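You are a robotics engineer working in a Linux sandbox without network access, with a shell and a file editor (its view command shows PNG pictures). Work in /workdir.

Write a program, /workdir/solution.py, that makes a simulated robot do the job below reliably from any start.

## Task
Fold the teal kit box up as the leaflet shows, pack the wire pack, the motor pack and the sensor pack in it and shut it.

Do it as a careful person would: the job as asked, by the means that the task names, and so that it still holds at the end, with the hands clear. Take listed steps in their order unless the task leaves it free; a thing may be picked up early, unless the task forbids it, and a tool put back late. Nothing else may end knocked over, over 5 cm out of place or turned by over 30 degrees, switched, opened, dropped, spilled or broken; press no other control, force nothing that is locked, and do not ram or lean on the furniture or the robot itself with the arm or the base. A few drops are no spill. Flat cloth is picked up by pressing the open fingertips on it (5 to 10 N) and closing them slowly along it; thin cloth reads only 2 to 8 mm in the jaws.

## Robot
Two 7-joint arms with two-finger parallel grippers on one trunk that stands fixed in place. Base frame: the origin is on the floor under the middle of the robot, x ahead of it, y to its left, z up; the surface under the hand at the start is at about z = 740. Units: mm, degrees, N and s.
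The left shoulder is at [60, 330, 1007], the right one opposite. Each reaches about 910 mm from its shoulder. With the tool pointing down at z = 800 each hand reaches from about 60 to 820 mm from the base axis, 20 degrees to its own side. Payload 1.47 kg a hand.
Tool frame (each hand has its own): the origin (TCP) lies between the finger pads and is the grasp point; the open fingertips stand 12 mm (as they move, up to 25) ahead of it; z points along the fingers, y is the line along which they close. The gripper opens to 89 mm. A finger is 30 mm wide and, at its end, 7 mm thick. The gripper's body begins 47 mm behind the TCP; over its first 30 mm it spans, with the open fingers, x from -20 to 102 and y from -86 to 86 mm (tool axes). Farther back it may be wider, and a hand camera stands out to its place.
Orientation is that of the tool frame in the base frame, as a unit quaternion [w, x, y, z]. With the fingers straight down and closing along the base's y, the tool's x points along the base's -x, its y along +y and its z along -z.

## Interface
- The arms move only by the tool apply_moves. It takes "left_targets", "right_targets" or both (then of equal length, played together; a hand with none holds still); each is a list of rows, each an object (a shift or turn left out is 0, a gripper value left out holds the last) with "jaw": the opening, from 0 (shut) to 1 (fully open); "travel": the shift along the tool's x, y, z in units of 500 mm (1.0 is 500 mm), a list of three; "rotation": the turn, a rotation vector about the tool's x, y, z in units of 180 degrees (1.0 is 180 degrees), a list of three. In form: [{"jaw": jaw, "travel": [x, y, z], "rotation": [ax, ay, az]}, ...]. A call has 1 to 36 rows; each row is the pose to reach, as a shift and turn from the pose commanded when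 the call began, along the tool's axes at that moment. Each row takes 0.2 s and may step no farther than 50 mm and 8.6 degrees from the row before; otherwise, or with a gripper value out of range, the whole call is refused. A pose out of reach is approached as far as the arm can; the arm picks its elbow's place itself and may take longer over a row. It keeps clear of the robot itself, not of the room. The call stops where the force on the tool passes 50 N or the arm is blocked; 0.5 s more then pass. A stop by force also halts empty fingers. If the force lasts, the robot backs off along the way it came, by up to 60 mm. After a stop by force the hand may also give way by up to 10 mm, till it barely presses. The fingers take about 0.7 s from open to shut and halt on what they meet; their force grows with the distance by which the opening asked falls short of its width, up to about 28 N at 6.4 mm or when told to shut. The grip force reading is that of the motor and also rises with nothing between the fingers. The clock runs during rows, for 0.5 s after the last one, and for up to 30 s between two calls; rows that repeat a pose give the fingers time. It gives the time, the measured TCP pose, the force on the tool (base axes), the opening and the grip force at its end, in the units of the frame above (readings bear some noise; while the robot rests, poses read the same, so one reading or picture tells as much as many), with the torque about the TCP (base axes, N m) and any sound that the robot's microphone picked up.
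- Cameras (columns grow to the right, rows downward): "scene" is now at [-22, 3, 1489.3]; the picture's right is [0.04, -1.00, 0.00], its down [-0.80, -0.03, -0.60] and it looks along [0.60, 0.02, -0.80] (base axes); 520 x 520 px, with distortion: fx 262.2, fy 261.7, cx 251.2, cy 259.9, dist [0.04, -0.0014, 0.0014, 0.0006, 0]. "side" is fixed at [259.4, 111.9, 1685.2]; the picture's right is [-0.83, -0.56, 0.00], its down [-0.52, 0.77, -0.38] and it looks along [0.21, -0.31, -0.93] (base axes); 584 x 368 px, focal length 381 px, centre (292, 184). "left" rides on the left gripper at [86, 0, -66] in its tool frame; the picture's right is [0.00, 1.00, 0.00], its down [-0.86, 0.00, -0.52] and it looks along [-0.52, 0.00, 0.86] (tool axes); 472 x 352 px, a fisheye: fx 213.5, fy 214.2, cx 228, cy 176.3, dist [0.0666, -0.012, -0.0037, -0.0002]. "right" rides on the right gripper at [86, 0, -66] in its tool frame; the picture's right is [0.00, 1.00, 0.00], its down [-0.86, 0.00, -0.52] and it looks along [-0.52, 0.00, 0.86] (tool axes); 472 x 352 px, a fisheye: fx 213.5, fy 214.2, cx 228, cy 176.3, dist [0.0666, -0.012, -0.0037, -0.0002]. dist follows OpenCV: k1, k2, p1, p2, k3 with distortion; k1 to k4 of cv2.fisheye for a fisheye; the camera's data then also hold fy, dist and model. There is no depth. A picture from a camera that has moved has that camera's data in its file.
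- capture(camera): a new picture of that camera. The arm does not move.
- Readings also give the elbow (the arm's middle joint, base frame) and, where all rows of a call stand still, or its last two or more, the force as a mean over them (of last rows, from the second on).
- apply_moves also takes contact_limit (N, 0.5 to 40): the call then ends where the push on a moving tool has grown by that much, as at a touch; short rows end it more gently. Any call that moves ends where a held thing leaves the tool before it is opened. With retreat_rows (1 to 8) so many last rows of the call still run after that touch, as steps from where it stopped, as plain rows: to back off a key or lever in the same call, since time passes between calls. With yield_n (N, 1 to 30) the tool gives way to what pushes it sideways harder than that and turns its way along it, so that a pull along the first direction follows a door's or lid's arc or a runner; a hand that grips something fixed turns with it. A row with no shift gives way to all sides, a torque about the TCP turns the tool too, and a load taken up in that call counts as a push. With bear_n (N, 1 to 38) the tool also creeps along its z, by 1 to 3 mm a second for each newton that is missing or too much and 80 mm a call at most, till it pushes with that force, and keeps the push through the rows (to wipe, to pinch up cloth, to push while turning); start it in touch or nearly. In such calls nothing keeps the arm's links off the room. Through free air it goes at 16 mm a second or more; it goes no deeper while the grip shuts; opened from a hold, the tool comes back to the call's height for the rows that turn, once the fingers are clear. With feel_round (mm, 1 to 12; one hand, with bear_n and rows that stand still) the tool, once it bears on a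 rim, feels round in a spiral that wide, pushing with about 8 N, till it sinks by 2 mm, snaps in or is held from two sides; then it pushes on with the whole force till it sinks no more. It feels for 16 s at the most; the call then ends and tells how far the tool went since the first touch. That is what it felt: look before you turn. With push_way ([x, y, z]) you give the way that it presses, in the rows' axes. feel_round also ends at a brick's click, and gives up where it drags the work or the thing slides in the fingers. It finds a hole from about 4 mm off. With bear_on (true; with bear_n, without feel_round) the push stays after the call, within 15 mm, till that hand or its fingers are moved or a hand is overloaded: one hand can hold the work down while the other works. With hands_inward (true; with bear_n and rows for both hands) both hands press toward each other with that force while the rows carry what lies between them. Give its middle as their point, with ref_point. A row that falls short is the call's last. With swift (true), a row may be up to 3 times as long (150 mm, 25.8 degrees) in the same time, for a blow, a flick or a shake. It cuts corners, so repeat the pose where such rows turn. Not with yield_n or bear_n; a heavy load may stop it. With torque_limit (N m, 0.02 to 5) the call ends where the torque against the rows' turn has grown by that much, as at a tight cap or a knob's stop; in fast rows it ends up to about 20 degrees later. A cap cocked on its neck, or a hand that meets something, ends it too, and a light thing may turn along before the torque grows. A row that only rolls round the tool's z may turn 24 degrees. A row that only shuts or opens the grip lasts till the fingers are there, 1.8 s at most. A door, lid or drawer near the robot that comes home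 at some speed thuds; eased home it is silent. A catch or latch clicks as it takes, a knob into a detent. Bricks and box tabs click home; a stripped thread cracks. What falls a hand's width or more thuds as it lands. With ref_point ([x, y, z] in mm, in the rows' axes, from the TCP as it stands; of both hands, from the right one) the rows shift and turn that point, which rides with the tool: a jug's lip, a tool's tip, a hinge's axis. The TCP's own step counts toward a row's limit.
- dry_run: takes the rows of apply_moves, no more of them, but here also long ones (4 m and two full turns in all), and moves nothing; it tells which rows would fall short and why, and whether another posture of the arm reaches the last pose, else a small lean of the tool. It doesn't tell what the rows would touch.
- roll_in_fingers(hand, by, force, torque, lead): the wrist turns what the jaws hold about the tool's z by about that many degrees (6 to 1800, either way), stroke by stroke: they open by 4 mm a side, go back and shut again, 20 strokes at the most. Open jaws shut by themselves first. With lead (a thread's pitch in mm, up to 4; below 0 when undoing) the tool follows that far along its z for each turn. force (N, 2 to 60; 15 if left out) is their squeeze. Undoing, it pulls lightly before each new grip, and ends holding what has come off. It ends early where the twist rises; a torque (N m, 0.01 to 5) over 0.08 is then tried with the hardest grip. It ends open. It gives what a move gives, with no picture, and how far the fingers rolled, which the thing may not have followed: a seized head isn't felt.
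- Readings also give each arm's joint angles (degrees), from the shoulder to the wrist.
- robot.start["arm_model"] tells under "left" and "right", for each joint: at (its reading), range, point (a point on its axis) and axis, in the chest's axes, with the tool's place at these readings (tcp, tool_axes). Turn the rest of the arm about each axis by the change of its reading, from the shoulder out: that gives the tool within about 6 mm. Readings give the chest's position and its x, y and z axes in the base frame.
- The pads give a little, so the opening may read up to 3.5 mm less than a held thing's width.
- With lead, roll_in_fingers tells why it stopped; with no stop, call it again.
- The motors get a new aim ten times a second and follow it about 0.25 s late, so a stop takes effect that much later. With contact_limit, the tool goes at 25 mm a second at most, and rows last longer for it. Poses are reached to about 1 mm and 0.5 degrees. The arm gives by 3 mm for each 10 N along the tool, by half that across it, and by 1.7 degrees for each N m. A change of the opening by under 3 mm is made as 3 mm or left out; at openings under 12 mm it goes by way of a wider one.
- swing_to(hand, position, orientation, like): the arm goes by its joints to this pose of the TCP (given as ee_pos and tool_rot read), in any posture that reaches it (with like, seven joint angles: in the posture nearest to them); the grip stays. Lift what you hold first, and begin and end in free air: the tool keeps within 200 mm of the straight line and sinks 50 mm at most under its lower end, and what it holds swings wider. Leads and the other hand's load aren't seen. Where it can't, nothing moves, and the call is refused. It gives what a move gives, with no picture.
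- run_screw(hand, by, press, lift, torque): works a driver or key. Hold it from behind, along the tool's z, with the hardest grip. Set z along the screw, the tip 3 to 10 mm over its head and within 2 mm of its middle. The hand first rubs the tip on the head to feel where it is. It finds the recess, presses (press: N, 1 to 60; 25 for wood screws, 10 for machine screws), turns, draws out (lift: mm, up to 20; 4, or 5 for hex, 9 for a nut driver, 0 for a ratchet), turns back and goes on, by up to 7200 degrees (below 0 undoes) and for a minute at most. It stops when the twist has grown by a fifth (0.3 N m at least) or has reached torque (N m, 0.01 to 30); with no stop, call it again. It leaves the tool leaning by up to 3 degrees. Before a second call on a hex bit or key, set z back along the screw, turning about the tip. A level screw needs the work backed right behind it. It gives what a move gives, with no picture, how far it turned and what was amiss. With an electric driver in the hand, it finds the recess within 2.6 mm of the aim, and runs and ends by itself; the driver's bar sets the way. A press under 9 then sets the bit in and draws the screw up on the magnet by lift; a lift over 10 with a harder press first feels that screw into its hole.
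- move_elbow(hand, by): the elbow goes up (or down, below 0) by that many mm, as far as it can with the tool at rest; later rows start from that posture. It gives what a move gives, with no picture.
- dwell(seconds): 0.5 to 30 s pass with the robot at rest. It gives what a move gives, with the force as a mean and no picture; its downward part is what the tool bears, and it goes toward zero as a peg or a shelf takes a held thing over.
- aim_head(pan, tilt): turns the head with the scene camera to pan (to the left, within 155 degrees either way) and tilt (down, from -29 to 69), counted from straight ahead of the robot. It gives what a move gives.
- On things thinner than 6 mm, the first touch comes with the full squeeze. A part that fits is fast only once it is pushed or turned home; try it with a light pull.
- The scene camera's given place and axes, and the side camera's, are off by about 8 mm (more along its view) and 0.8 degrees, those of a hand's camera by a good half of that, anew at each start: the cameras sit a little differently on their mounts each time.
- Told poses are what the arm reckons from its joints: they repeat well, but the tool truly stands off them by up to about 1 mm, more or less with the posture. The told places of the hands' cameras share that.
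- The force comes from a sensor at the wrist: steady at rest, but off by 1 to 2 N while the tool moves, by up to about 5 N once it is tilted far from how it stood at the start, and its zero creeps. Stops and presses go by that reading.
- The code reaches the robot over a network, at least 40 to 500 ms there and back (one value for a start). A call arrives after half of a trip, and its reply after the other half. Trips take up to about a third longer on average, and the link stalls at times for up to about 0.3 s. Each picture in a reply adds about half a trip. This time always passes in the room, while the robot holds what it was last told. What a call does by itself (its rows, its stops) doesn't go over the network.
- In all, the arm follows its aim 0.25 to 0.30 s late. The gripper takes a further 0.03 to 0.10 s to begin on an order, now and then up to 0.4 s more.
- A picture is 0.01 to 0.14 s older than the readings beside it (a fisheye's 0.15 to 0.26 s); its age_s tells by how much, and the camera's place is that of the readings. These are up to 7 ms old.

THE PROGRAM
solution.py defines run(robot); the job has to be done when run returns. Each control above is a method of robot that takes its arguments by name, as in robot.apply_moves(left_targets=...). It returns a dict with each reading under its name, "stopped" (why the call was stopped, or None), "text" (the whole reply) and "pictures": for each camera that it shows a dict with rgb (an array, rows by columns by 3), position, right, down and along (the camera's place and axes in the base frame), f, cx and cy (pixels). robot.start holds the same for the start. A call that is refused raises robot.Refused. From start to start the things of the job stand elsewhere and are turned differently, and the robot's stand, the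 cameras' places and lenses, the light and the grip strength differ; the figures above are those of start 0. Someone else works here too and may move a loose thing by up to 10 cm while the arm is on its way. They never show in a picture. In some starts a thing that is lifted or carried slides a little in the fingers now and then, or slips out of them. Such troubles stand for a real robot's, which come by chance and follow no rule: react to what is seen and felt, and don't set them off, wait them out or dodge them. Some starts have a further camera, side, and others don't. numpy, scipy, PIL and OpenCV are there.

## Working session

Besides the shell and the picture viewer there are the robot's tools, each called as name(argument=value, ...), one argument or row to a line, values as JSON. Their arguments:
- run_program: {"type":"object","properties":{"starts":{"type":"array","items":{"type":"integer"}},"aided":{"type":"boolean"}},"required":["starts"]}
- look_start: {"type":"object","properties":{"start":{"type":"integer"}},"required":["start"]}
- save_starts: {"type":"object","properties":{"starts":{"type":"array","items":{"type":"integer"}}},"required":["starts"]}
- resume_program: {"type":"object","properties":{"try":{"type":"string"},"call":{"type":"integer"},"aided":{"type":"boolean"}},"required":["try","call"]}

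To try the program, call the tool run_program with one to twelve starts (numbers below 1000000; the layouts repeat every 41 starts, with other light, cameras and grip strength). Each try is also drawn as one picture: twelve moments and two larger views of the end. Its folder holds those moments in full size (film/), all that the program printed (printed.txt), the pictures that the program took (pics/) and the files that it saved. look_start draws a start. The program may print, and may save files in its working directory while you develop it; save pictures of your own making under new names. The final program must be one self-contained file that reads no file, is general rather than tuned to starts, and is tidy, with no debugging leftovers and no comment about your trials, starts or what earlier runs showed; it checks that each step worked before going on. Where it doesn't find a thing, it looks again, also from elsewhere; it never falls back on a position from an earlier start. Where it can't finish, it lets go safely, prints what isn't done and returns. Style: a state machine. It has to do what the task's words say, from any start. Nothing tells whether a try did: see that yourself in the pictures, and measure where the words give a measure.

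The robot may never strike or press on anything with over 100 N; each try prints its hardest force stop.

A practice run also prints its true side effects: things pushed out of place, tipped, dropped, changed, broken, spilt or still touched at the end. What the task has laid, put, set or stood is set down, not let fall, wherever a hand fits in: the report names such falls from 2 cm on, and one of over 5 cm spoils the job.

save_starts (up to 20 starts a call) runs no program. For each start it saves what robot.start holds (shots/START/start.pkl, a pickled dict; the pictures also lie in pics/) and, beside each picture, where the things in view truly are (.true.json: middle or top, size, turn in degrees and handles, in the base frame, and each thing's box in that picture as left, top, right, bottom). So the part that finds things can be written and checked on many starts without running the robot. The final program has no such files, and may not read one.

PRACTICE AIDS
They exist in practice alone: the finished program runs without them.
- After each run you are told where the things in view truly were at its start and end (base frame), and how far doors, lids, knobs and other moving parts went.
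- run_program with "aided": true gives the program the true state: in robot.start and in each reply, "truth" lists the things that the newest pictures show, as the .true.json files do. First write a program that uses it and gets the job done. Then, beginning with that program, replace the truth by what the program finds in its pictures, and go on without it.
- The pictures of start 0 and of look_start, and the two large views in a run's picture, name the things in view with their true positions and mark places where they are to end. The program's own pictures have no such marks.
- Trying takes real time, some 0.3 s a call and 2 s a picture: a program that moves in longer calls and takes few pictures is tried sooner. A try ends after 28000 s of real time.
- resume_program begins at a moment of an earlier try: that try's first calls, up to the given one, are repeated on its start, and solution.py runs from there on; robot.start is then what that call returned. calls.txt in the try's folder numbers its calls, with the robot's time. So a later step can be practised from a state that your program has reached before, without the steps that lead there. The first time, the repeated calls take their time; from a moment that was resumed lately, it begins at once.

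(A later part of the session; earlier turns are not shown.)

```bash
cd /workdir && cat src/f_job.py
```

```text
# ---------------------------------------------------------------- the job

class Job:
    """The states of the job. Each does one step, looks at what came of it and names the state to follow."""

    def __init__(self, robot):
        self.robot, self.arms = robot, Arms(robot)
        self.fixes = {name: np.zeros(6) for name in ("scene", *HANDS)}
        self.box, self.table = Box(Frame(400, 0, 740, 0)), None
        self.packs, self.packed = {}, {}
        self.bends, self.tries, self.vantages = {}, Counter(), cycle(VANTAGES)
        self.unsure, self.scene, self.retry = [], None, None

    # ------------------------------------------------------------ looking

    def view(self, name):
        picture = self.robot.capture(camera=name)["pictures"][name]
        return View(name, picture, self.fixes, self.arms.pose(name) if name in HANDS else None,
                    [ball for hand in HANDS if hand != name for ball in self.arms.bulk(hand)])

    def lookout(self, hand):
        """The hand's camera over the middle line of the box, at the hand's own end of it, looking inwards."""
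        side, yaw = HANDS[hand], wrap(2 * self.box.frame.yaw) / 2
        distance = 285 if side < 0 and self.unsure == ["flap"] else 225
        height = 240 if side < 0 and Lid.rise(self.box) > 10 else 180
        eye = Frame(*self.box.frame.world((0, -40, 0)), yaw).world((0, distance * side, 0))
        pose = Frame(*eye, np.clip(yaw + 90 * side, -90, 90)).pose((-100, 0, height), leaning(EX, 10), EX, 20)
        return pose.shifted(self.arms.into_reach(hand, pose.p))

    def expect(self, angles):
        """Notes how creases should stand after the work that is begun; the next look measures them."""
        self.box = self.box.folded(angles)
        self.unsure = [name for name in PANELS if name in angles or name in self.unsure]

    def measure(self, views, box):
        """Fits the box's place to the views, and the creases that were worked on."""
        if "lid" in self.unsure:
            box = scan_lid(views, fit_box(views, box, without=COVER), self.table)
        else:
            box = fit_box(views, box)
            for name in self.unsure:
                box = scan_crease(views, box, name)
        return fit_box(views, box, self.unsure, reaches=(4, 3, 2))

    def look(self, *guesses):
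        """Measures the box with both hands' cameras; returns the loose packs that show."""
        self.arms.travel({hand: self.lookout(hand) for hand in HANDS})
        views = [self.view(hand) for hand in HANDS]
        box = max((self.measure(views, guess) for guess in (self.box, *guesses)), key=lambda b: agreement(views, b))
        need(agreement(views, box) > 0.52, "the box isn't where it was")
        self.box, self.unsure = box, []
        return self.spot_packs(views)

    def glance(self, hand):
        """Makes sure from where the hand is that the box has stayed put."""
        views = [self.view(hand)]
        box = fit_box(views, self.box, reaches=(6, 3, 2), slack=(3, 3, 1))
        need(agreement(views, box) > 0.4 and norm(box.frame.o - self.box.frame.o) < 8, "the box has moved")
        self.box = box

    def overlook(self):
        """Takes the head's picture, each time from another vantage, with the arms drawn aside in their plain posture."""
        arms, z, (pan, tilt, spread) = self.arms, self.box.frame.o[2], next(self.vantages)
        goals = {hand: Frame(400, spread * side, z, 0).pose((0, 0, 330), DOWN, EX, 40) for hand, side in HANDS.items()}
        with suppress(Setback):
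            arms.travel({hand: q.shifted(UP * max(0, z + 280 - q.p[2])) for hand, q in arms.told.items()})
            arms.travel({hand: Pose(goals[hand].p, q.R, 40) for hand, q in arms.told.items()})
        for hand in HANDS:
            arms.swing(hand, goals[hand])
        arms.take(self.robot.aim_head(pan=pan, tilt=tilt))
        self.scene = self.view("scene")

    def spot(self, view, name, radius):
        """Looks for a pack round its last place, on the table or on the card; for one that is lost, all over."""
        if name not in self.packs:
            return find_pack(view, self.box, name, self.box.frame.o, 600)
        near = vec(*self.packs[name].o[:2], self.box.frame.o[2])
        on_card = np.isfinite(self.box.crossings(near + UP * 200, near[None])).any()
        return find_pack(view, self.box, name, near + UP * CARD * on_card, radius)

    def spot_packs(self, views):
        """Notes where the loose packs are, by the view that shows each best; returns those that were seen."""
        seen = {}
        for name in PACKS:
            if name not in self.packed:
                sightings = [s for view in views if (s := self.spot(view, name, 150)) and s[1] < 9]
                if sightings:
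                    seen[name] = min(sightings, key=lambda s: s[1])[0]
        self.packs.update(seen)
        return seen

    # ------------------------------------------------------------ moving things

    def easiest(self, choices):
        """Of pairs of a hand and its poses, the one that is easiest to reach."""
        def effort(choice):
            hand, poses = choice
            headings = np.unwrap([heading(q.R[:, 0]) for q in poses], period=360)
            return (max(self.arms.strain(hand, q.p, h) for q, h in zip(poses, headings))
                    + 0.03 * np.abs(headings).max() + 0.01 * norm(poses[0].p - self.arms.shoulders[hand]))
        return min(choices, key=effort)

    def route(self, goal):
        """The box's way to the goal, drawn back from the leaflet where it turns."""
        now, pivot = self.box.frame, vec(0, -50, 0)
        change, frames = wrap(goal.yaw - now.yaw), []
        for t in np.linspace(0, 1, 5 + int(abs(change) / 7)):
            yaw = now.yaw + change * t
            o = now.world(pivot) * (1 - t) + goal.world(pivot) * t - turn(UP, yaw) @ pivot
            corners = np.concatenate(Box(Frame(*o, yaw), self.box.angles).outlines())
            back = max(0, 8 - self.table.headroom(corners).min()) if 0 < t < 1 else 0
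            frames.append(Frame(*o - self.table.frame.way(EX) * back, yaw))
        return frames

    def settle(self, station):
        """Slides the box to where the hands can work on it, and puts aside the packs that are in the way."""
        for _ in range(10):
            goal = station.best(self.table, self.arms, self.box.frame)
            route = self.route(goal)
            needed = [goal.world(station.room)] + [o for f in route for o in Box(f, self.box.angles).outlines()]
            free = self.table.chart.clearance(self.table.chart.paint(needed))
            blocking = [name for name, frame in self.packs.items()
                        if self.table.chart.read(free, pack_rim(name, frame)).min() < 8]
            if blocking:
                self.put_aside(blocking, free)
            elif goal is self.box.frame:
                return
            else:
                self.slide(route)
            self.look()
        raise Setback("the box can't be brought to its place")

    def slide(self, route):
        """Slides the box by a standing side wall; while there is none, drags it under the fingertips."""
        walls = [sx for side, sx in SIDES.items() if self.box.angles[f"{side} side"] > 70]
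        if walls:
            hand, poses = self.easiest([(hand, [f.pose((87.5 * sx, 0, 30), DOWN, EY * way, CARD) for f in route])
                                        for hand in HANDS for sx in walls for way in (1, -1)])
            self.arms.travel({hand: poses[0].opened(30).shifted(UP * 70), other(hand): self.aside(other(hand))})
            self.glance(hand)
            need(not self.arms.bumps(hand, poses[0].opened(30)), "a finger landed on the wall")
            self.arms.move(hand, poses[0].opened(0), rest=3)
            need(1 < self.arms.pose(hand).opening < 6, "the grip on the wall failed")
            self.box = Box(route[-1], self.box.angles)
            self.arms.move(hand, *[q.opened(0).shifted(UP * 0.5) for q in poses], poses[-1].opened(0), step=15, rest=1)
            self.arms.move(hand, poses[-1].opened(30), rest=2)
        else:
            spot = Frame(*route[0].o, 0).pose((0, 0, CARD), DOWN, EX, 0)
            hand, _ = self.easiest([(hand, [spot]) for hand in HANDS])
            self.arms.travel({hand: spot.shifted(UP * 70), other(hand): self.aside(other(hand))})
            self.arms.press(hand, spot, 14)
            way = route[-1].o - route[0].o
            stroke = unit(way) * min(1.5 * norm(way) + 4, 100)
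            self.box = Box(Frame(*route[0].o + stroke * 0.6, route[0].yaw), self.box.angles)
            self.arms.move(hand, self.arms.told[hand].shifted(stroke), step=4.5, bear_n=14)
        self.arms.lift_off(hand, 80)

    def aside(self, hand):
        return Frame(380, 440 * HANDS[hand] - 100, self.box.frame.o[2], 0).pose((0, 0, 260), DOWN, EX, 40)

    def room_around(self, name):
        """How far each place on the table is from the other packs and from the box's standing walls."""
        chart = self.table.chart
        others = [pack_rim(n, frame) for n, frame in self.packs.items() if n != name]
        others += [self.box.frame.world(rim) for rim in self.packed.values()]
        walls = [o for o in self.box.outlines() if o[:, 2].max() > chart.frame.o[2] + 8]
        return np.minimum(chart.clearance(chart.paint(others)), chart.clearance(chart.paint(walls)) - 5)

    def grips(self, name, choices):
        """The ways to grip the pack, by its ends or across, each with the room that the hand has there.

        Where there is little room at the pack's middle, the grip moves off it."""
        free = self.room_around(name)

        def room(q):
            fingers = q.tip + vec(*product((-15, 0, 15), (-q.opening / 2 - 13, q.opening / 2 + 13), [0])) @ q.R.T
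            body = q.p + vec((112, -30, -55), (112, 30, -55), (0, -88, -70), (0, 88, -70)) @ q.R.T
            return min(self.table.chart.read(free, fingers).min() - 1,
                       self.table.headroom(np.vstack([body, fingers])).min())

        for lengthwise, way in product(choices, (1, -1)):
            span = PACKS[name][0 if lengthwise else 1]
            middle = self.packs[name].pose((0, 0, GRIP_HEIGHT), DOWN, (EY if lengthwise else EX) * way, span)
            grip = max((middle.shifted(middle.R[:, 0] * d) for d in (0, -9, 9)), key=lambda q: min(room(q), 3))
            yield room(grip), grip

    def best_grip(self, name, choices):
        """The hand that suits best, the room for its grip, and that grip."""
        def drawback(choice):
            hand, room, q = choice
            yaw = heading(q.R[:, 0])
            return (500 * (room <= 0) + 3 * max(0, 15 - room) + self.arms.strain(hand, q.p, yaw)
                    + 0.05 * abs(yaw + 20 * HANDS[hand]))

        return min(((hand, *grip) for grip in self.grips(name, choices) for hand in HANDS), key=drawback)

    def draw_in(self, name):
        """Pulls the pack closer with the shut fingers behind it, if it lies beyond the reach of an upright hand."""
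        arms, pack = self.arms, self.packs[name]
        hand = min(HANDS, key=lambda h: norm(pack.o - arms.shoulders[h]))
        ray = Frame(*arms.shoulders[hand][:2], pack.o[2], heading(pack.o - arms.shoulders[hand]))
        if ray.local(pack.o)[0] > 690:
            poses = [ray.pose((r, 0, 11), leaning(-EX, (r - 670) / 4.2), EY * HANDS[hand], 0)
                     for r in np.linspace(ray.local(pack_rim(name, pack))[:, 0].max() + 30, 675, 6)]
            arms.travel({hand: poses[0].shifted(UP * 70), other(hand): self.aside(other(hand))})
            need(not arms.bumps(hand, poses[0]), f"a finger landed on the {name}")
            self.packs[name] = Frame(*ray.world((640, 0, 0)), pack.yaw)
            arms.move(hand, *poses, poses[-1].shifted(ray.way(EX * 12)), step=12)
            arms.lift_off(hand, 90)

    def pick(self, name, choices):
        """Takes the pack, found anew from close above it; returns the hand and its grip on the pack.

        Over the card, the hand stands back so that its camera looks down between the walls."""
        self.draw_in(name)
        hand, room, grip = self.best_grip(name, choices)
        for _ in range(3):
            stand_back = 45 * (self.packs[name].o[2] > self.box.frame.o[2] + 1)
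            hover = grip.opened(min(OPEN, grip.opening + 24)).shifted(UP * 90 - grip.R[:, 0] * stand_back)
            self.arms.travel({hand: hover, other(hand): self.aside(other(hand))})
            seen = self.spot(self.view(hand), name, 170)
            need(seen and seen[1] < 6.5, f"the {name} isn't where it was")
            self.packs[name], planned = seen[0], grip
            room, grip = min(self.grips(name, choices), key=lambda way: norm(planned.swivel(way[1])))
            if grip.near(planned, 20, 20):
                break
        need(room > 0, f"there is no room to grip the {name}")
        around = grip.opened(min(OPEN, grip.opening + 10 + 2 * min(room, 7)))
        self.arms.move(hand, around.shifted(UP * 70))
        need(not self.arms.bumps(hand, around), f"a finger landed on the {name}")
        self.arms.move(hand, grip.opened(grip.opening - 6), rest=4)
        need(self.holding(hand, grip), f"the grip on the {name} failed")
        return hand, grip

    def holding(self, hand, grip):
        return -4.5 < self.arms.pose(hand).opening - grip.opening < 3

    def set_down(self, name, hand, target, level):
        """Takes the held pack at that level over to the target pose and sets it down there by touch."""
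        tight, here = target.opened(target.opening - 6), self.arms.told[hand]
        self.arms.move(hand, here.shifted(UP * (level - here.p[2])), step=20, carrying=True)
        self.arms.travel({hand: tight.shifted(UP * (level - target.p[2]))}, carrying=True)
        need(self.holding(hand, target), f"the {name} slipped out")
        self.arms.bumps(hand, tight.shifted(DOWN * 4), step=8, carrying=True)
        landed = self.arms.pose(hand)
        need(self.holding(hand, target), f"the {name} slipped out")
        need(landed.p[2] < target.p[2] + 14, f"the {name} met something on its way down")
        self.arms.move(hand, landed.opened(target.opening + 8), rest=2)
        self.arms.lift_off(hand, 90)

    def carry(self, name, hand, grip, target):
        """Sets the held pack down at the target; where that fails, back where it came from."""
        level, off_middle = grip.p[2] + 64, (grip.tip - self.packs[name].o) @ grip.R[:, 0]
        try:
            self.set_down(name, hand, target.shifted(target.R[:, 0] * off_middle), level)
        except Setback:
            if self.holding(hand, grip):
                self.set_down(name, hand, grip, level)
            raise

    def put_aside(self, names, free):
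        """Moves the one of these packs that is easiest to grip to the nearest place that is out of the way."""
        choices = {name: (False, True) if PACKS[name][0] < 70 else (False,) for name in names}
        name = max(names, key=lambda n: self.best_grip(n, choices[n])[1])
< truncated lines 265-403 >
..., 165), lid.push(low, 0, 62)), "a finger met the lid's end")
            for row in ((38, 3, 62), (50, 10, 58), (70, 12, 54), (90, 14, 54), (90, 30, 54, 85), (90, 45, 54, 65)):
                arms.move("right", lid.push(*row), step=12)
                need(arms.force("left")[2] > held - 14, "the box slid out from under the hand")
            arms.move("right", lid.clamp(46, 5), step=8)
        else:
            arms.move("right", lid.back.pad(100, 50, 0, 57))
            arms.move("right", *[lid.back.pad(r, 47, opening, 57) for r, opening in ((5.5, 0), (2, 25), (2, 80))],
                      step=8, rest=3)
        arms.move("right", lid.clamp(48), step=8, rest=2)
        arms.lift_off("left", 12)
        arms.move("left", arms.told["left"].shifted(lid.frame.way((0, 90, 30))))

    def tuck_flap(self, rows):
        """Bends the flap in with the left hand's fingertips while the right hand lowers it behind the front wall."""
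        arms, frame, lid = self.arms, self.box.frame, Lid(self.box.frame)
        arms.move("right", lid.clamp(rows[0][0] - 8), lid.clamp(rows[0][0]), step=8, rest=1)
        arms.travel({"left": frame.pose((0, 150, 130), leaning(EY, 40), EX, 0)})
        arms.move("left", lid.tuck(*rows[0], gap=20))
        arms.move("left", lid.tuck(*rows[0]), step=4)
        for row in rows:
            arms.play({"left": arms.path("left", [lid.tuck(*row)], 4),
                       "right": arms.path("right", [lid.clamp(row[0] + 3)], 2)})
        arms.move("left", *[arms.told["left"].shifted(frame.way(d)) for d in ((0, 30, 10), (0, 90, 50))], step=15)

    # ------------------------------------------------------------ states

    def survey(self):
        self.overlook()
        box = fit_box([self.scene], search_box(self.scene, self.box, range(0, 360, 5)), reaches=(5, 3, 2))
        need(agreement([self.scene], box) > 0.55, "the flat box doesn't show")
        self.box = box
        return "calibrate"

    def calibrate(self):
        """Feels for the table's height, then finds how the cameras sit by looking at the blank from all round."""
        views, frame = [self.scene], self.box.frame
        middle = Frame(*frame.world((0, -30, 0)), 0)
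        toucher, _ = self.easiest([(hand, [middle.pose((0, 0, 0), DOWN, EX, 0)]) for hand in HANDS])
        for hand in (toucher, other(toucher)):
            for shift, yaw, height in ((0, 85, 130), (0, -85, 130), (0, 0, 200), (170, 0, 170)):
                place = middle.o + self.arms.into_reach(hand, middle.o) + EY * shift * HANDS[hand]
                place = Frame(*place + self.arms.into_reach(hand, place),
                              heading(place - self.arms.shoulders[hand]) / 2 + yaw)
                self.arms.travel({hand: place.pose((0, 0, height), DOWN, EX, OPEN),
                                  other(hand): self.aside(other(hand))})
                views.append(self.view(hand))
            if hand == toucher:
                self.arms.travel({hand: middle.pose((0, 0, 45), DOWN, EX, 0)})
                need(self.arms.bumps(hand, middle.pose((0, 0, -30), DOWN, EX, 0), step=4), "the table isn't felt")
                self.arms.lift_off(hand, 10)
                self.arms.press(hand, self.arms.told[hand].shifted(DOWN * 11), 15)
                frame = Frame(*frame.o[:2], self.arms.pose(hand).tip[2] - CARD, frame.yaw)
                self.arms.lift_off(hand, 150)
        box = search_box(views[3], Box(frame), range(-4, 5, 2))
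        box = fit_box(views[1:], box, calibrate=True, reaches=(12, 8, 5, 3))
        box = fit_box(views, box, calibrate=True, reaches=(8, 5, 3, 2, 2))
        need(all(agreement([view], box) > 0.5 for view in views), "the views of the blank disagree")
        self.box, self.table = box, Table(self.scene, box)
        self.spot_packs([self.scene])
        self.spot_packs(views[3::4] + views[4::4])
        return "fold_sides"

    def fold_sides(self):
        todo = [name for name in ("near side", "far side") if self.short_of(name, 82)]
        if not todo:
            return "turn_ears"
        frame = self.box.frame
        name = min(todo, key=lambda n: FIRST_SIDE[n].cost(self.table, self.arms, frame.o, frame.yaw))
        self.settle(WALLS if len(todo) == 1 else FIRST_SIDE[name])
        self.fold_across(name, 89)
        self.look()
        return "fold_sides"

    def turn_ears(self):
        for end, worker, spot in (("back", "right", (45, 128)), ("front", "left", (0, -190))):
            todo = [side for side in SIDES if self.box.angles[f"{side} {end} ear"] < 65]
            if todo:
                self.settle(WALLS)
                self.hold_flat(other(worker), *spot)
                for side in todo:
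                    self.twist_ear(worker, side, end)
                self.arms.lift_off(other(worker), 100)
                self.look()
                return "turn_ears"
        return "roll_front"

    def roll_front(self):
        """Breaks the wall top's crease while the front lies flat, so that it will hook over the ears."""
        if self.box.angles["wall top"] > 60 or self.box.angles["front wall"] > 12:
            return "square_sides"
        self.settle(WALLS)
        self.hold_floor()
        flat = self.box.angles["wall top"] < 28
        self.expect({"wall top": 83})
        if flat:
            Crease(self.box.frame, (0, 124.5, 0), EY, EX, 54).pry(self.arms, "left", 80, push=10, wait=2)
        Crease(self.box.frame, (0, 124.5, 2), EY, EX, 52).overbend(self.arms, "left", 24, 158, 6, (0, 0), 12)
        self.box = self.box.folded({"inner wall": 5})
        self.arms.lift_off("right", 100)
        self.look()
        return "roll_front"

    def square_sides(self):
        """Nudges the sides upright again, or their ears would stand too high for the front to roll over them."""
        if self.box.angles["front wall"] > 80:
            return "pack"
        self.settle(WALLS)
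        self.hold_flat("right", 0, -190)
        for side, sx in SIDES.items():
            beside = self.box.frame.pose((122 * sx, 20, 39), DOWN, EY, 0)
            self.arms.travel({"left": beside.shifted(UP * 60)})
            need(not self.arms.bumps("left", beside), f"a finger landed on the {side} side")
            self.expect({f"{side} side": 89})
            self.tries[f"{side} side"] += 1
            self.arms.move("left", beside.shifted(self.box.frame.way(EX * -23 * sx)), step=6, rest=5)
            self.arms.move("left", beside, beside.shifted(UP * 60), step=20)
        self.arms.lift_off("right", 100)
        self.look()
        return "square_sides" if any(self.short_of(f"{side} side", 85) for side in SIDES) else "lock_front"

    def lock_front(self):
        """Raises the front wall and pinches the inner wall down over the ears until its tabs click in."""
        self.hold_floor()
        crease, before = Crease(self.box.frame, (0, 71.5, 0), EY, EX, 59), self.box.angles
        self.expect({"front wall": 30})
        if before["front wall"] < 20:
            need(crease.pry(self.arms, "left", 55, push=10, opening=85, tilt=20), "the front wall wasn't lifted")
        sprung = {name: before[name] for name in LOCKED} | {"front wall": 45, "inner wall": 45}
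        self.expect(sprung)
        self.roll_over(crease)
        self.pinch_home(crease)
        self.arms.lift_off("left", 90)
        self.arms.lift_off("right", 100)
        self.box, self.unsure = self.box.folded(LOCKED), ["front wall"]
        self.look()
        if self.box.angles["front wall"] <= 80:
            self.expect(sprung)
            raise Setback("the inner wall's tabs didn't catch")
        return "pack"

    def pack(self):
        """Sets the packs side by side across the tray, sharing out the room that is left."""
        todo = [name for name in PACKS if name not in self.packed]
        if not todo:
            return "fold_wings"
        name = todo[0]
        need(name in self.packs, f"the {name} doesn't show")
        if self.best_grip(name, [BY_ENDS[name]])[1] < 2:
            free = self.table.chart.clearance(self.table.chart.paint(self.box.outlines()))
            nearest = sorted(self.packs, key=lambda n: norm(self.packs[n].o - self.packs[name].o))
            self.put_aside(nearest[:2], free - 30)
            return "pack"
        taken = max((rim[:, 0].max() for rim in self.packed.values()), default=-80)
        gap = (80 - taken - sum(PACKS[n][1] for n in todo)) / (len(todo) + 1)
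        berth = vec(max(-46, taken + gap + PACKS[name][1] / 2), 0, CARD)
        hand, grip = self.pick(name, [BY_ENDS[name]])
        camera = EX if BY_ENDS[name] else -EY * HANDS[hand]
        self.carry(name, hand, grip, self.box.frame.pose(berth + UP * GRIP_HEIGHT, DOWN, camera, grip.opening))
        self.packs[name] = Frame(*self.box.frame.world(berth), 0)
        need(name in self.look(), f"the {name} doesn't show in the box")
        rim = self.box.frame.local(pack_rim(name, self.packs[name]))
        need(rim[:, 0].max() < berth[0] + PACKS[name][1] / 2 + 9 and np.abs(rim[:, 1]).max() < 60
             and rim[:, 0].min() > -81, f"the {name} lies out of its place")
        self.packed[name] = rim
        del self.packs[name]
        return "pack"

    def fold_wings(self):
        todo = [name for name in ("near wing", "far wing") if self.short_of(name, 85)]
        if not todo:
            return "fold_flap"
        self.settle(WINGS)
        self.fold_across(todo[0], 90)
        self.look()
        return "fold_wings"

    def fold_flap(self):
        if not self.short_of("flap", 45):
            return "raise_lid"
        self.settle(WINGS)
        frame = self.box.frame
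        self.fold_up("flap", 64, "left", frame.pose((0, -145, CARD + 7 * sind(15)), leaning(EY, 15), EX, 0), EX,
                     frame.pose((0, -330, 130), DOWN, EX, 45), wait=5)
        self.look()
        return "fold_flap"

    def raise_lid(self):
        """Breaks the back wall's crease by lifting the lid at a wing, so that a hand gets under it."""
        if Lid.rise(self.box) < 60:
            self.settle(LID)
        arms, lid, rise = self.arms, Lid(self.box.frame), Lid.rise(self.box)
        if rise > 27:
            return "shut_lid"
        now, hold = (self.box.angles["back wall"], self.box.angles["lid"]), self.packed["sensor pack"][:, 0].mean()
        arms.travel({"left": lid.on_pack(hold).shifted(UP * 80), "right": lid.wing(*now, 24, 50).shifted(UP * 50)})
        arms.press("left", lid.on_pack(hold), 20)
        self.glance("right")
        lid = Lid(self.box.frame)
        need(not arms.bumps("right", lid.wing(*now, 24, 50), lid.wing(*now, 24)), "a finger landed on the wing")
        arms.move("right", lid.wing(*now, 0), rest=3)
        need(1.5 < arms.pose("right").opening < 6, "the grip on the wing failed")
        self.expect({"back wall": 30, "lid": 0})
        arms.move("right", *[lid.wing(a, 0, 0) for a in np.linspace(rise + 5, 74, 8)], step=12)
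        arms.wait(6)
        arms.move("right", *[lid.wing(a, 0, 0) for a in (63, 50, 38)], step=15)
        arms.move("right", lid.wing(38, 0, 24), rest=2)
        arms.move("right", lid.wing(38, 0, 24, 70))
        arms.lift_off("left", 90)
        self.look()
        return "raise_lid"

    def shut_lid(self):
        """Pushes the lid over, tucks the flap in and presses the lid home."""
        arms, angle = self.arms, self.box.angles["back wall"] + self.box.angles["lid"] - 90
        if angle < 52:
            self.push_lid()
        else:
            around = Lid(self.box.frame).clamp(min(angle - 6, 64), 8)
            arms.travel({"right": around.shifted(UP * 80)})
            arms.move("right", around, step=12)
        self.expect(SHUT)
        self.tuck_flap(TUCK if angle < 66 else TUCK[-3:])
        lid = Lid(self.box.frame)
        arms.move("right", *map(lid.clamp, (87, 92, 94)), step=2, rest=1)
        arms.wait(8)
        arms.move("right", lid.clamp(85, 8), step=5)
        arms.move("right", arms.told["right"].shifted(self.box.frame.way((0, -50, 100))))
        return "check"

    def check(self):
        """Gives the lid time to spring back, and sees that it doesn't."""
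        self.arms.wait(10)
        self.look()
        return "done" if self.box.angles["back wall"] + self.box.angles["lid"] > 172 else "raise_lid"

    def recover(self):
        """Lets go and finds the box and the packs anew."""
        self.let_go()
        if self.table:
            self.overlook()
            scene, self.packs = [self.scene], {}
            shapes = [self.box, *map(self.box.folded, LID_SHAPES if "lid" in self.unsure else ())]
            found = max((fit_box(scene, search_box(self.scene, shape, range(-45, 46, 5)), reaches=(5, 3, 2))
                         for shape in shapes), key=lambda box: agreement(scene, box))
            if agreement(scene, found) > max(0.5, agreement(scene, self.box) + 0.2):
                self.box, found = found, self.box
            self.spot_packs(scene)
            self.look(found)
        return self.retry

    def let_go(self):
        """Opens a hand that grips something, and draws both hands back and up."""
        for hand in HANDS:
            here = self.arms.pose(hand)
            if here.opening > max(1.5, self.arms.told[hand].opening + 1):
                self.arms.move(hand, here.opened(min(OPEN, here.opening + 15)), rest=3)
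            rise = self.box.frame.o[2] + 150 - here.tip[2]
            if rise > 0:
                here = here.opened(self.arms.told[hand].opening)
                self.arms.move(hand, here.shifted(UP * 3), here.shifted(UP * rise - here.R[:, 2] * [60, 60, 0]), step=25)


STEPS = {"survey": "find the flat box", "calibrate": "measure it", "fold_sides": "fold up the sides",
         "turn_ears": "turn in the ears", "roll_front": "crease the front",
         "square_sides": "set the sides upright", "lock_front": "lock the front wall",
         "pack": "put the packs in", "fold_wings": "fold the lid's wings", "fold_flap": "fold the lid's flap",
         "raise_lid": "raise the back wall", "shut_lid": "shut the lid", "check": "see that it stays shut"}
RETRY_FROM = {"calibrate": "survey", "lock_front": "turn_ears", "shut_lid": "raise_lid"}
MOST_VISITS = 10


def run(robot):
    job, state, visits = Job(robot), "survey", Counter()
    while state != "done" and visits[state] < MOST_VISITS:
        visits[state] += 1
        try:
            state = getattr(job, state)()
        except (Setback, robot.Refused) as trouble:
            print(f"Setback in {state}: {trouble}")
            if state != "recover":
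                job.retry = RETRY_FROM.get(state, state)
            state = "recover"
    if state == "done":
        print("The box is folded, packed and shut.")
        return
    with suppress(Setback, robot.Refused):
        job.let_go()
    first = list(STEPS).index(job.retry if state == "recover" else state)
    print("Not done: " + ", ".join(list(STEPS.values())[first:]) + ".")
```

```bash
cd /workdir && sed -n 262,406p src/f_job.py
```

```text
        """Moves the one of these packs that is easiest to grip to the nearest place that is out of the way."""
        choices = {name: (False, True) if PACKS[name][0] < 70 else (False,) for name in names}
        name = max(names, key=lambda n: self.best_grip(n, choices[n])[1])
        hand, grip = self.pick(name, choices[name])
        points, (length, width, _) = self.table.chart.points, PACKS[name]
        reach = np.hypot(length, width) / 2
        margin = np.min([free - reach - 15, self.room_around(name) - reach - 28,
                         self.table.footing(points) - reach - 5, self.table.headroom(points) - reach - 55,
                         self.table.headroom(points + self.table.frame.way((125, 0, 85)))], 0)
        effort = (20 * np.maximum(0, -margin) + 5 * self.arms.strain(hand, points, 0)
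                  + 0.2 * np.linalg.norm(points - self.packs[name].o, axis=-1))
        place = Frame(*points[np.unravel_index(effort.argmin(), effort.shape)], self.table.frame.yaw)
        self.carry(name, hand, grip, place.pose((0, 0, GRIP_HEIGHT), DOWN, EX, grip.opening))
        self.packs[name] = Frame(*place.o, place.yaw + (90 if grip.opening > width else 0))

    # ------------------------------------------------------------ folding

    def short_of(self, name, angle):
        """Whether a panel needs more folding; each time that it was bent again, a little less will do."""
        return self.box.angles[name] < angle - 1.5 * max(0, self.tries[name] - 1)

    def fold_up(self, name, aim, holder, spot, camera, stage, wait=10):
        """Folds a panel up while the other hand holds the card down, further each time that it falls short."""
        worker, angle = other(holder), self.box.angles[name]
        at, out, length = FOLDS[name]
        end = 12 + aim / 0.64
        if name in self.bends and angle > 40:
            end, wait = min(self.bends[name] + (aim - angle) / 0.64, end + 5), 2 * wait
        self.arms.travel({holder: spot.shifted(UP * 80), worker: stage})
        self.arms.raise_elbow(worker)
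        self.arms.press(holder, spot, 38)
        self.arms.travel({worker: Crease(self.box.frame, at, out, camera, length).pad(length + 6, 100, 45, 6)})
        self.glance(worker)
        crease = Crease(self.box.frame, at, out, camera, length)
        self.expect({name: aim} | {child: self.box.angles[child] for child in PANELS if PANELS[child].parent == name})
        if angle < 28:
            crease.pry(self.arms, worker, 72)
        else:
            self.arms.move(worker, crease.pad(length + 6, 100, 0, 12))
        self.bends[name] = end
        self.tries[name] += 1
        crease.overbend(self.arms, worker, max(26, angle - 10), end, wait)
        self.arms.move(worker, stage.opened(0))
        self.arms.lift_off(holder, 100)

    def fold_across(self, name, aim):
        """Folds a side or a wing with whichever hand reaches it better."""
        (x, y, _), (hold, lean), frame = FOLDS[name][0], HOLDS[name], self.box.frame
        worker = min(either_hand(name),
                     key=lambda way: self.arms.effort(way, frame.o, frame.yaw) + (way[0][0] == "left"))[0][0]
        camera = EY * HANDS[worker] * np.sign(cosd(frame.yaw))
        spot = frame.pose((hold, y, CARD + 7 * sind(lean)), leaning(-camera, lean), EX if lean else -camera, 0)
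        stage = frame.pose(vec(np.sign(x) * 60, y, 130) + camera * 170, DOWN, camera, 45)
        self.fold_up(name, aim, other(worker), spot, camera, stage)

    def twist_ear(self, hand, side, end):
        """Straddles the ear with the fingers and swings it round its upright crease."""
        sx, sy, name = SIDES[side], ENDS[end], f"{side} {end} ear"
        start = self.box.angles[name] if self.box.angles[name] > 20 else 0

        def at(angle, z=36, opening=7):
            way = vec(-sx * sind(angle), sy * cosd(angle), 0)
            hinge = vec(sx * np.interp(angle, [90, 140], [87, 83]), 68 * sy, z)
            return self.box.frame.pose(hinge + way * 42, DOWN, -sx * way, opening)

        self.arms.travel({hand: at(start - 12, 100, 60)})
        self.glance(hand)
        need(not self.arms.bumps(hand, at(start - 12, 36, 60)), f"a finger landed on the {name}")
        self.expect({name: 82, f"{side} side": 85})
        self.arms.move(hand, at(start, 36, 30), at(start), rest=2)
        self.arms.move(hand, *map(at, np.linspace(start, 152, 12)[1:]), step=15)
        self.arms.wait(2)
        self.arms.move(hand, at(130), at(110), at(85), at(78, 36, 20), at(78, 100, 20), step=20)

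    def hold_flat(self, hand, x, y):
        """Holds the flat card down with the fingers apart, so that it can't turn."""
        spot = self.box.frame.pose((x, y, CARD), DOWN, EX, 75)
        self.arms.travel({hand: spot.shifted(UP * 90), other(hand): self.lookout(other(hand))})
        self.arms.press(hand, spot, 25)

    def hold_floor(self):
        """The right hand holds the floor down, leaning clear of the left hand's work on the front."""
        spot = self.box.frame.pose((0, -40, CARD + 7 * sind(20)), leaning(-EY, 20), EX, 0)
        self.arms.travel({"right": spot.shifted(UP * 90), "left": self.box.frame.pose((0, 160, 130), DOWN, EX, 45)})
        self.arms.press("right", spot, 36)
        self.glance("left")

    def roll_over(self, crease):
        """Keeps the front wall upright with one finger while the other rolls the inner wall over and down."""
        def vee(inner, front, rho):
            r, z = crease.face(front, rho)
            dr = r - (51 * cosd(front) - 7 + 32 * cosd(inner) + 1.5 * sind(inner))
            dz = 1.5 + 51 * sind(front) + 32 * sind(inner) - 1.5 * cosd(inner) - z
            return crease.pad(r, z, np.hypot(dr, dz), heading((dr, dz)))

        self.arms.move("left", crease.pad(62, 10, 85, 35), rest=1)
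        self.arms.resync("left")
        idle = self.arms.force("left")
        self.arms.move("left", *[crease.pad(*crease.face(a, 42), 85, 35) for a in np.linspace(18, 90, 11)],
                       step=6, rest=2)
        for rows in (((165, 94, 42), (178, 93, 41)), ((188, 92, 38), (198, 92, 35)),
                     ((208, 91, 31), (218, 90, 27)), ((228, 90, 23), (240, 90, 19))):
            self.arms.move("left", *[vee(*row) for row in rows], step=8)
            need((self.arms.force("left") - idle)[2] < 20, "the inner wall is stuck on the ears")

    def pinch_home(self, crease):
        """Squeezes the inner wall to the front wall, and again at each tab unless both are heard to click."""
        arms = self.arms

        def pinch(tilt, opening, depth=31):
            return crease.pad(1.5 - depth * sind(tilt), 53 - depth * cosd(tilt), opening, tilt)

        arms.heard = ""
        arms.move("left", pinch(-4, 34, 27), pinch(-13, 31, 29), step=5)
        for _ in range(5):
            arms.move("left", pinch(-13, 27), rest=1)
            for tilt, opening in ((-11, 23), (-9, 20), (-7, 17), (-5, 14), (-3, 11)):
                arms.move("left", pinch(tilt, opening).opened(0), rest=1)
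            if arms.pose("left").opening < 13:
                break
        arms.move("left", pinch(-8, 14).opened(0), rest=1)
        for x in (-40, 40):
            if arms.heard.count("click") < 2:
                beside = pinch(-8, 14).shifted(crease.frame.way(EX * x))
                arms.move("left", pinch(-8, 26), beside.opened(26), step=12, rest=1)
                arms.move("left", beside.opened(0), rest=4)
        arms.move("left", crease.pad(21.5, 22, 50, 0), rest=2)

    def push_lid(self):
        """Pushes the lid up and over while the front wall is held down, and takes it between the fingers.

        A lid that is creased already is pushed at its hinge, or its wings would come down on the ears."""
        arms, rise = self.arms, Lid.rise(self.box)
        arms.travel({"left": Lid(self.box.frame).on_wall.shifted(UP * 40),
                     "right": self.box.frame.pose((0, -290, 180), leaning(-EY, 55), EX, 0)})
        self.glance("left")
        lid, low = Lid(self.box.frame), np.clip(rise - 10, 20, 26)
        arms.press("left", lid.on_wall, 22, sink=2.8)
        held = arms.force("left")[2]
        self.expect({"back wall": 48, "lid": 30, "flap": 62})
        if rise < 60:
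            need(not arms.bumps("right", lid.push(low, 0, 62, 165), lid.push(low, 0, 62)), "a finger met the lid's end")
            for row in ((38, 3, 62), (50, 10, 58), (70, 12, 54), (90, 14, 54), (90, 30, 54, 85), (90, 45, 54, 65)):
                arms.move("right", lid.push(*row), step=12)
                need(arms.force("left")[2] > held - 14, "the box slid out from under the hand")
```

```bash
cd /workdir && cat src/e_arms.py
```

```text
# ---------------------------------------------------------------- the arms

class Setback(Exception):
    """A step did not go as it should."""


def need(condition, trouble):
    if not condition:
        raise Setback(trouble)


class Arms:
    """Moves along absolute poses, and keeps track of what the robot was last told."""

    def __init__(self, robot):
        self.robot, self.reply, self.heard = robot, robot.start, ""
        self.told = {hand: self.pose(hand) for hand in HANDS}
        chest, axes = np.array(robot.start["chest position"]), np.array(robot.start["chest axes"])
        self.shoulders = {hand: chest + robot.start["arm_model"][hand]["point"][0] @ axes for hand in HANDS}

    def pose(self, hand):
        w, x, y, z = self.reply[hand + "_tool_rot"]
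        return Pose(self.reply[hand + "_ee_pos"], Rotation.from_quat([x, y, z, w]).as_matrix(),
                    self.reply[hand + "_opening"])

    def force(self, hand):
        return np.array(self.reply[hand + "_wrist_force"], float)

    def bulk(self, hand):
        """Balls that roughly fill the hand and its forearm."""
        q, half = self.pose(hand), self.pose(hand).opening / 2
        balls = (((0, 0, 5), 15 + half), ((0, 0, -25), 22 + half), ((0, 0, -90), 70), ((85, 0, -75), 40),
                 ((0, 0, -170), 55))
        forearm = np.linspace(q.p - q.R[:, 2] * 246, self.reply[hand + "_elbow"], 6)
        return [(q.p + q.R @ centre, radius) for centre, radius in balls] + [(centre, 55) for centre in forearm]

    def give(self, hand, push):
        """How far to aim past a contact for the springy arm to push on it with that force."""
        out = unit((self.told[hand].p - self.shoulders[hand]) * [1, 1, 0])
        return push * [0.56, 0.56, 0.44] + 0.18 * (out * push[2] + UP * (out @ push))

    def strain(self, hand, wrist, camera):
        """By how much an upright hand there, with its camera on that heading, is out of easy reach."""
        x, y = np.moveaxis(wrist[..., :2] - self.shoulders[hand][:2], -1, 0)
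        distance, twist = np.hypot(x, y), np.abs(camera - np.degrees(np.arctan2(y, x)))
        return np.maximum(0, np.maximum(280 - distance, 1.5 * (distance - 670))) + 4 * np.maximum(0, twist - 162)

    def into_reach(self, hand, point):
        """The level shift that brings a point well within the hand's reach."""
        out = (point - self.shoulders[hand]) * [1, 1, 0]
        return unit(out) * (np.clip(norm(out), 330, 630) - norm(out))

    def effort(self, way, origins, yaw):
        """The strain of a way to do a task, with the box at these origins and that heading."""
        places = [(hand, origins + turn(UP, yaw) @ vec(x, y, 0), wrap(2 * yaw) / 2 + camera)
                  for hand, x, y, camera in way]
        return (sum(self.strain(*place) ** 2 for place in places)
                + sum(self.crowding(hand, wrist, places[0][1]) ** 2 for hand, wrist, _ in places if hand != way[0][0]))

    def crowding(self, hand, wrist, intruder):
        """By how much the other hand, which rises as it works, comes too close under this arm."""
        arm, off = ((p - self.shoulders[hand])[..., :2] for p in (wrist, intruder))
        share = np.clip((arm * off).sum(-1) / (arm * arm).sum(-1), 0, 1)
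        return 2 * np.maximum(0, 105 - np.linalg.norm(off - arm * share[..., None], axis=-1))

    def resync(self, hand):
        self.told[hand] = self.pose(hand).opened(self.told[hand].opening)

    def take(self, reply):
        self.reply = reply
        self.heard += " ".join(re.findall(r"heard: (.*)", reply["text"]))

    def rows(self, hand, poses):
        start = self.told[hand]
        return [{"travel": (start.R.T @ (q.p - start.p) / 500).tolist(),
                 "rotation": (start.swivel(q) / np.pi).tolist(),
                 "jaw": float(np.clip(q.opening / OPEN, 0, 1))} for q in poses]

    def path(self, hand, poses, step):
        poses = [self.told[hand], *poses]
        return [q for a, b in zip(poses, poses[1:]) for q in a.towards(b, step)]

    def play(self, tracks, carrying=False, **options):
        """Runs the hands' tracks together; tells whether a touch that was asked for ended them."""
        while n := max(len(track) for track in tracks.values()):
            tracks = {hand: track + track[-1:] * (n - len(track)) for hand, track in tracks.items()}
            count, before = min(n, 24), dict(self.told)
            rows = {hand + "_targets": self.rows(hand, track[:count]) for hand, track in tracks.items()}
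            self.take(self.robot.apply_moves(**rows, **options))
            stop = self.reply["stopped"]
            if not stop:
                self.told.update({hand: track[count - 1] for hand, track in tracks.items()})
                tracks = {hand: track[count:] for hand, track in tracks.items()}
                continue
            row = re.search(r"row (\d+)", stop)
            done = min(int(row[1]), count) - 1 if row else count - 1
            for hand in HANDS:
                self.told[hand] = self.pose(hand).opened((tracks[hand][done] if hand in tracks else before[hand]).opening)
            if "as much as was asked" in stop:
                return True
            need("held thing" in stop and not carrying, stop)
            tracks = {hand: self.path(hand, tracks[hand][done:] if hand in tracks else [before[hand]], 45)
                      for hand in HANDS}
        return False

    def move(self, hand, *poses, step=35.0, rest=0, **options):
        track = self.path(hand, poses, step)
        return self.play({hand: track + track[-1:] * rest}, **options)

    def bumps(self, hand, *poses, step=25.0, **options):
        """Moves with care and tells whether something stopped the hand; one touch alone may be a mere jolt."""
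        return all(self.move(hand, *way, step=step, contact_limit=4, **options) for way in (poses, poses[-1:]))

    def travel(self, goals, **options):
        """Takes the hands through free air in step, turning each the way its wrist allows, and sees them arrive."""
        for _ in range(3):
            legs = {}
            for hand, goal in goals.items():
                start, halfway = self.told[hand], self.told[hand].between(goal, 0.5)
                first, last = (wrap(heading(q.R[:, 0]) + 35 * HANDS[hand]) for q in (start, goal))
                if abs(last - first) > 150:
                    halfway.R = turn(UP, (last - first) / 2) @ start.R
                legs[hand] = (start, halfway), (halfway, goal)
            n = max(len(a.towards(b, 42)) for pair in legs.values() for a, b in pair)
            self.play({hand: [q for a, b in pair for q in a.towards(b, 42, n)] + [goals[hand]]
                       for hand, pair in legs.items()}, **options)
            for hand in goals:
                self.resync(hand)
            if all(self.told[hand].near(goal, 4, 2) for hand, goal in goals.items()):
                return
        raise Setback("a hand can't get to its place")

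    def swing(self, hand, pose):
        """Goes by the joints to a pose, into the plain posture with the elbow over the arm's plane."""
        first = -HANDS[hand] * heading(pose.p - self.shoulders[hand])
        last = wrap(first + HANDS[hand] * heading(pose.R[:, 0]))
        x, y, z, w = Rotation.from_matrix(pose.R).as_quat()
        self.take(self.robot.swing_to(hand=hand, position=pose.p.tolist(), orientation=[w, x, y, z],
                                      like=[first, -15, 0, 130, 0, 65, last]))
        self.resync(hand)

    def raise_elbow(self, hand):
        self.take(self.robot.move_elbow(hand=hand, by=100))

    def wait(self, seconds):
        self.take(self.robot.dwell(seconds=seconds))

    def press(self, hand, spot, force, sink=5.0):
        """Comes down on the spot and stays there, pushing straight down with that force."""
        need(not self.bumps(hand, spot.shifted(UP * 7)), "something is in the way")
        self.move(hand, spot.shifted(UP * 4), rest=1)
        idle = self.force(hand)
        self.resync(hand)
        aim = spot.shifted(self.give(hand, DOWN * force * 0.75))
        for _ in range(5):
            self.move(hand, aim, step=4, rest=1)
            felt = self.force(hand) - idle
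            if felt[2] > 0.87 * force and norm(felt[:2]) < 4:
                break
            aim = aim.shifted(self.give(hand, 0.9 * (felt - UP * force)))
        need(felt[2] > 0.7 * force and -5 < spot.p[2] - self.pose(hand).p[2] < sink, "the hand found no hold")

    def lift_off(self, hand, height):
        here = self.pose(hand).opened(self.told[hand].opening)
        self.play({hand: self.path(hand, [here.shifted(UP * 3)], 6)
                   + here.shifted(UP * 3).towards(here.shifted(UP * height), 30)})


class Crease:
    """Poses for folding a panel about its crease: r runs outwards from the crease, z up from the table."""

    def __init__(self, frame, at, out, camera, length):
        self.frame, self.at, self.out, self.camera, self.length = frame, vec(*at), out, camera, length

    def pad(self, r, z, opening, tilt):
        """The end of the outer finger's pad at r, z, with the hand leaning outwards."""
        across = self.out * cosd(tilt) - UP * sind(tilt)
        return self.frame.pose(self.at + self.out * r + UP * z - across * opening / 2,
                               leaning(self.out, tilt), self.camera, opening)

    def tip(self, r, z, tilt):
        """The leading corner of the shut fingers at r, z."""
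        return self.pad(r + 7 * cosd(tilt), z - 7 * sind(tilt), 0, tilt)

    @staticmethod
    def face(angle, rho):
        """The point on the panel's outer face that is rho from the crease."""
        return (rho * cosd(angle) + CARD / 2 * sind(angle), CARD / 2 + rho * sind(angle) - CARD / 2 * cosd(angle))

    def behind(self, angle, tilt, depth):
        """The shut fingers against the panel's outer face, reaching that far past its edge."""
        if angle >= 90 - tilt:
            return self.tip(*self.face(angle, self.length - depth), tilt)
        r, z = self.face(angle, self.length)
        depth = min(depth, z - 6)
        return self.tip(r - depth * sind(tilt), z - depth * cosd(tilt), tilt)

    def pry(self, arms, hand, top, push=12, opening=45, tilt=6, wait=0):
        """Lifts the panel off the table by the friction of a pad on its edge; tells whether the pad kept it."""
        out = self.frame.way(self.out)

        def beside(gap, z):
            return self.pad(self.length + gap, z, opening, tilt)

        def at(angle):
            along, normal = out * cosd(angle) + UP * sind(angle), UP * cosd(angle) - out * sind(angle)
            r, h = self.face(angle, self.length - further)
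            load = normal * np.interp(angle, [0, 12], [1, 3.3]) - along * push
            return self.pad(r - z * sind(angle), h + z * cosd(angle), opening, tilt).shifted(arms.give(hand, load))

        z, further = 7 * sind(tilt) - 0.5, 0.0
        arms.move(hand, *[beside(6 + rise * sind(tilt), z + rise) for rise in (70, 12, 4)], rest=1)
        idle = arms.force(hand)
        arms.resync(hand)
        for _ in range(6):
            arms.move(hand, beside(6, z), step=4, rest=1)
            borne = (arms.force(hand) - idle)[2]
            if 0.6 < borne < 3.5:
                z += max(0, borne - 1) / 2.4
                break
            z += (borne - 2) / 3 if borne > 0.6 else -0.8
        else:
            z = 7 * sind(tilt)
        arms.move(hand, beside(-1.5, z), step=3)
        for _ in range(6):
            arms.move(hand, at(0), step=3, rest=1)
            pushed = (arms.force(hand) - idle) @ out
            if pushed > push - 2:
                break
            further += min(3, (push - pushed) * 0.56)
        need(pushed > push / 2, "the finger missed the edge")
        for angles in np.array_split(np.linspace(0, top, 19)[1:], 6):
            further += np.clip(0.4 * (push - 1 - pushed), -1, 1.5)
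            arms.move(hand, *map(at, angles))
            pushed = (arms.force(hand) - idle) @ (out * cosd(angles[-1]) + UP * sind(angles[-1]))
        if wait:
            arms.wait(wait)
        arms.move(hand, *map(at, np.linspace(top, top / 2, 4)[1:]))
        arms.move(hand, beside(14, self.face(top / 2, self.length)[1] + 4), step=12)
        return pushed > 3

    def overbend(self, arms, hand, start, end, wait, tilts=(12, 20), depth=7):
        """Pushes the raised panel over and holds it there, so that it springs back only part of the way."""
        def at(angle):
            return self.behind(angle, np.interp(angle, [26, 110], tilts), np.interp(angle, [100, 135], [12, depth]))

        out = self.frame.way(self.out)
        arms.move(hand, at(start).shifted(out * 12), at(start).shifted(out * 8), rest=2)
        arms.resync(hand)
        arms.move(hand, *map(at, np.linspace(start, end, 12)), step=12, rest=4)
        aim = at(end)
        for _ in range(4):
            miss = at(end).p - arms.pose(hand).p
            if miss @ (UP * cosd(end) - out * sind(end)) < 1.5:
                break
            aim = aim.shifted(miss * 0.8)
            arms.move(hand, aim, step=4, rest=4)
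        arms.wait(wait)
        back = 0.57 * end - 18
        arms.move(hand, *map(at, np.linspace(end, back, 7)[1:]), at(back).shifted(UP * 60), step=20)


class Lid:
    """Poses for shutting the lid, given the angles of the back wall's and the lid's creases."""

    def __init__(self, frame):
        self.frame, self.back = frame, Crease(frame, (0, -71.5, 0), -EY, EX, 53)
        self.on_wall = frame.pose((0, 68.5 - 15 * cosd(58), 54 + 15 * sind(58)), leaning(EY, 58), -EY, 0)

    def on_pack(self, x):
        return self.frame.pose((x, 8, CARD + PACKS["sensor pack"][2] + 7 * sind(30)), leaning(EY, 30), EX, 0)

    @classmethod
    def rise(cls, box):
        """How steeply the lid's end stands over the back wall's crease."""
        _, y, z = cls.point(box.angles["back wall"], box.angles["lid"], 133, 0)
        return heading((-71.5 - y, z))

    @staticmethod
    def point(back, lid, rho, inward):
        """The point that is rho along the lid and that far off its inner side."""
        a = back + lid
        return vec(0, -71.5 - 51.5 * cosd(back) - rho * cosd(a) + inward * sind(a),
                   CARD / 2 + 51.5 * sind(back) + rho * sind(a) + inward * cosd(a))

    def wing(self, back, lid, opening, short=0):
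        """The fingers astride the near wing, or that far short of it."""
        fingers = leaning(EY, back + lid - 38)
        tip = self.point(back, lid, 68, 16) - EX * 82 - fingers * short
        return self.frame.pose(tip, fingers, EY, CARD).opened(opening)

    def push(self, back, lid, tilt, rho=105):
        """The shut fingers against the lid's outer face."""
        off = CARD / 2 + 7 * abs(sind(back + lid + tilt))
        return self.frame.pose(self.point(back, lid, rho, -off), leaning(-EY, tilt), EX, 0)

    def clamp(self, lid, gap=0.5):
        """One finger on the lid and one behind the back wall."""
        p, q = self.point(90, lid, 60, -CARD / 2), vec(0, -73 - gap, 29)
        return self.frame.pose((p + q) / 2, leaning(-EY, heading((p - q)[1:])), EX, norm(p - q))

    def tuck(self, lid, flap, rho, tilt, gap=0):
        """The shut fingers against the flap's outer face."""
        off = CARD / 2 + gap
        p = self.point(90, lid, 133 + rho * cosd(flap) + off * sind(flap), rho * sind(flap) - off * cosd(flap))
        return self.frame.pose(p + (EY * cosd(tilt) - UP * sind(tilt)) * 7, leaning(EY, tilt), EX, 0)
```

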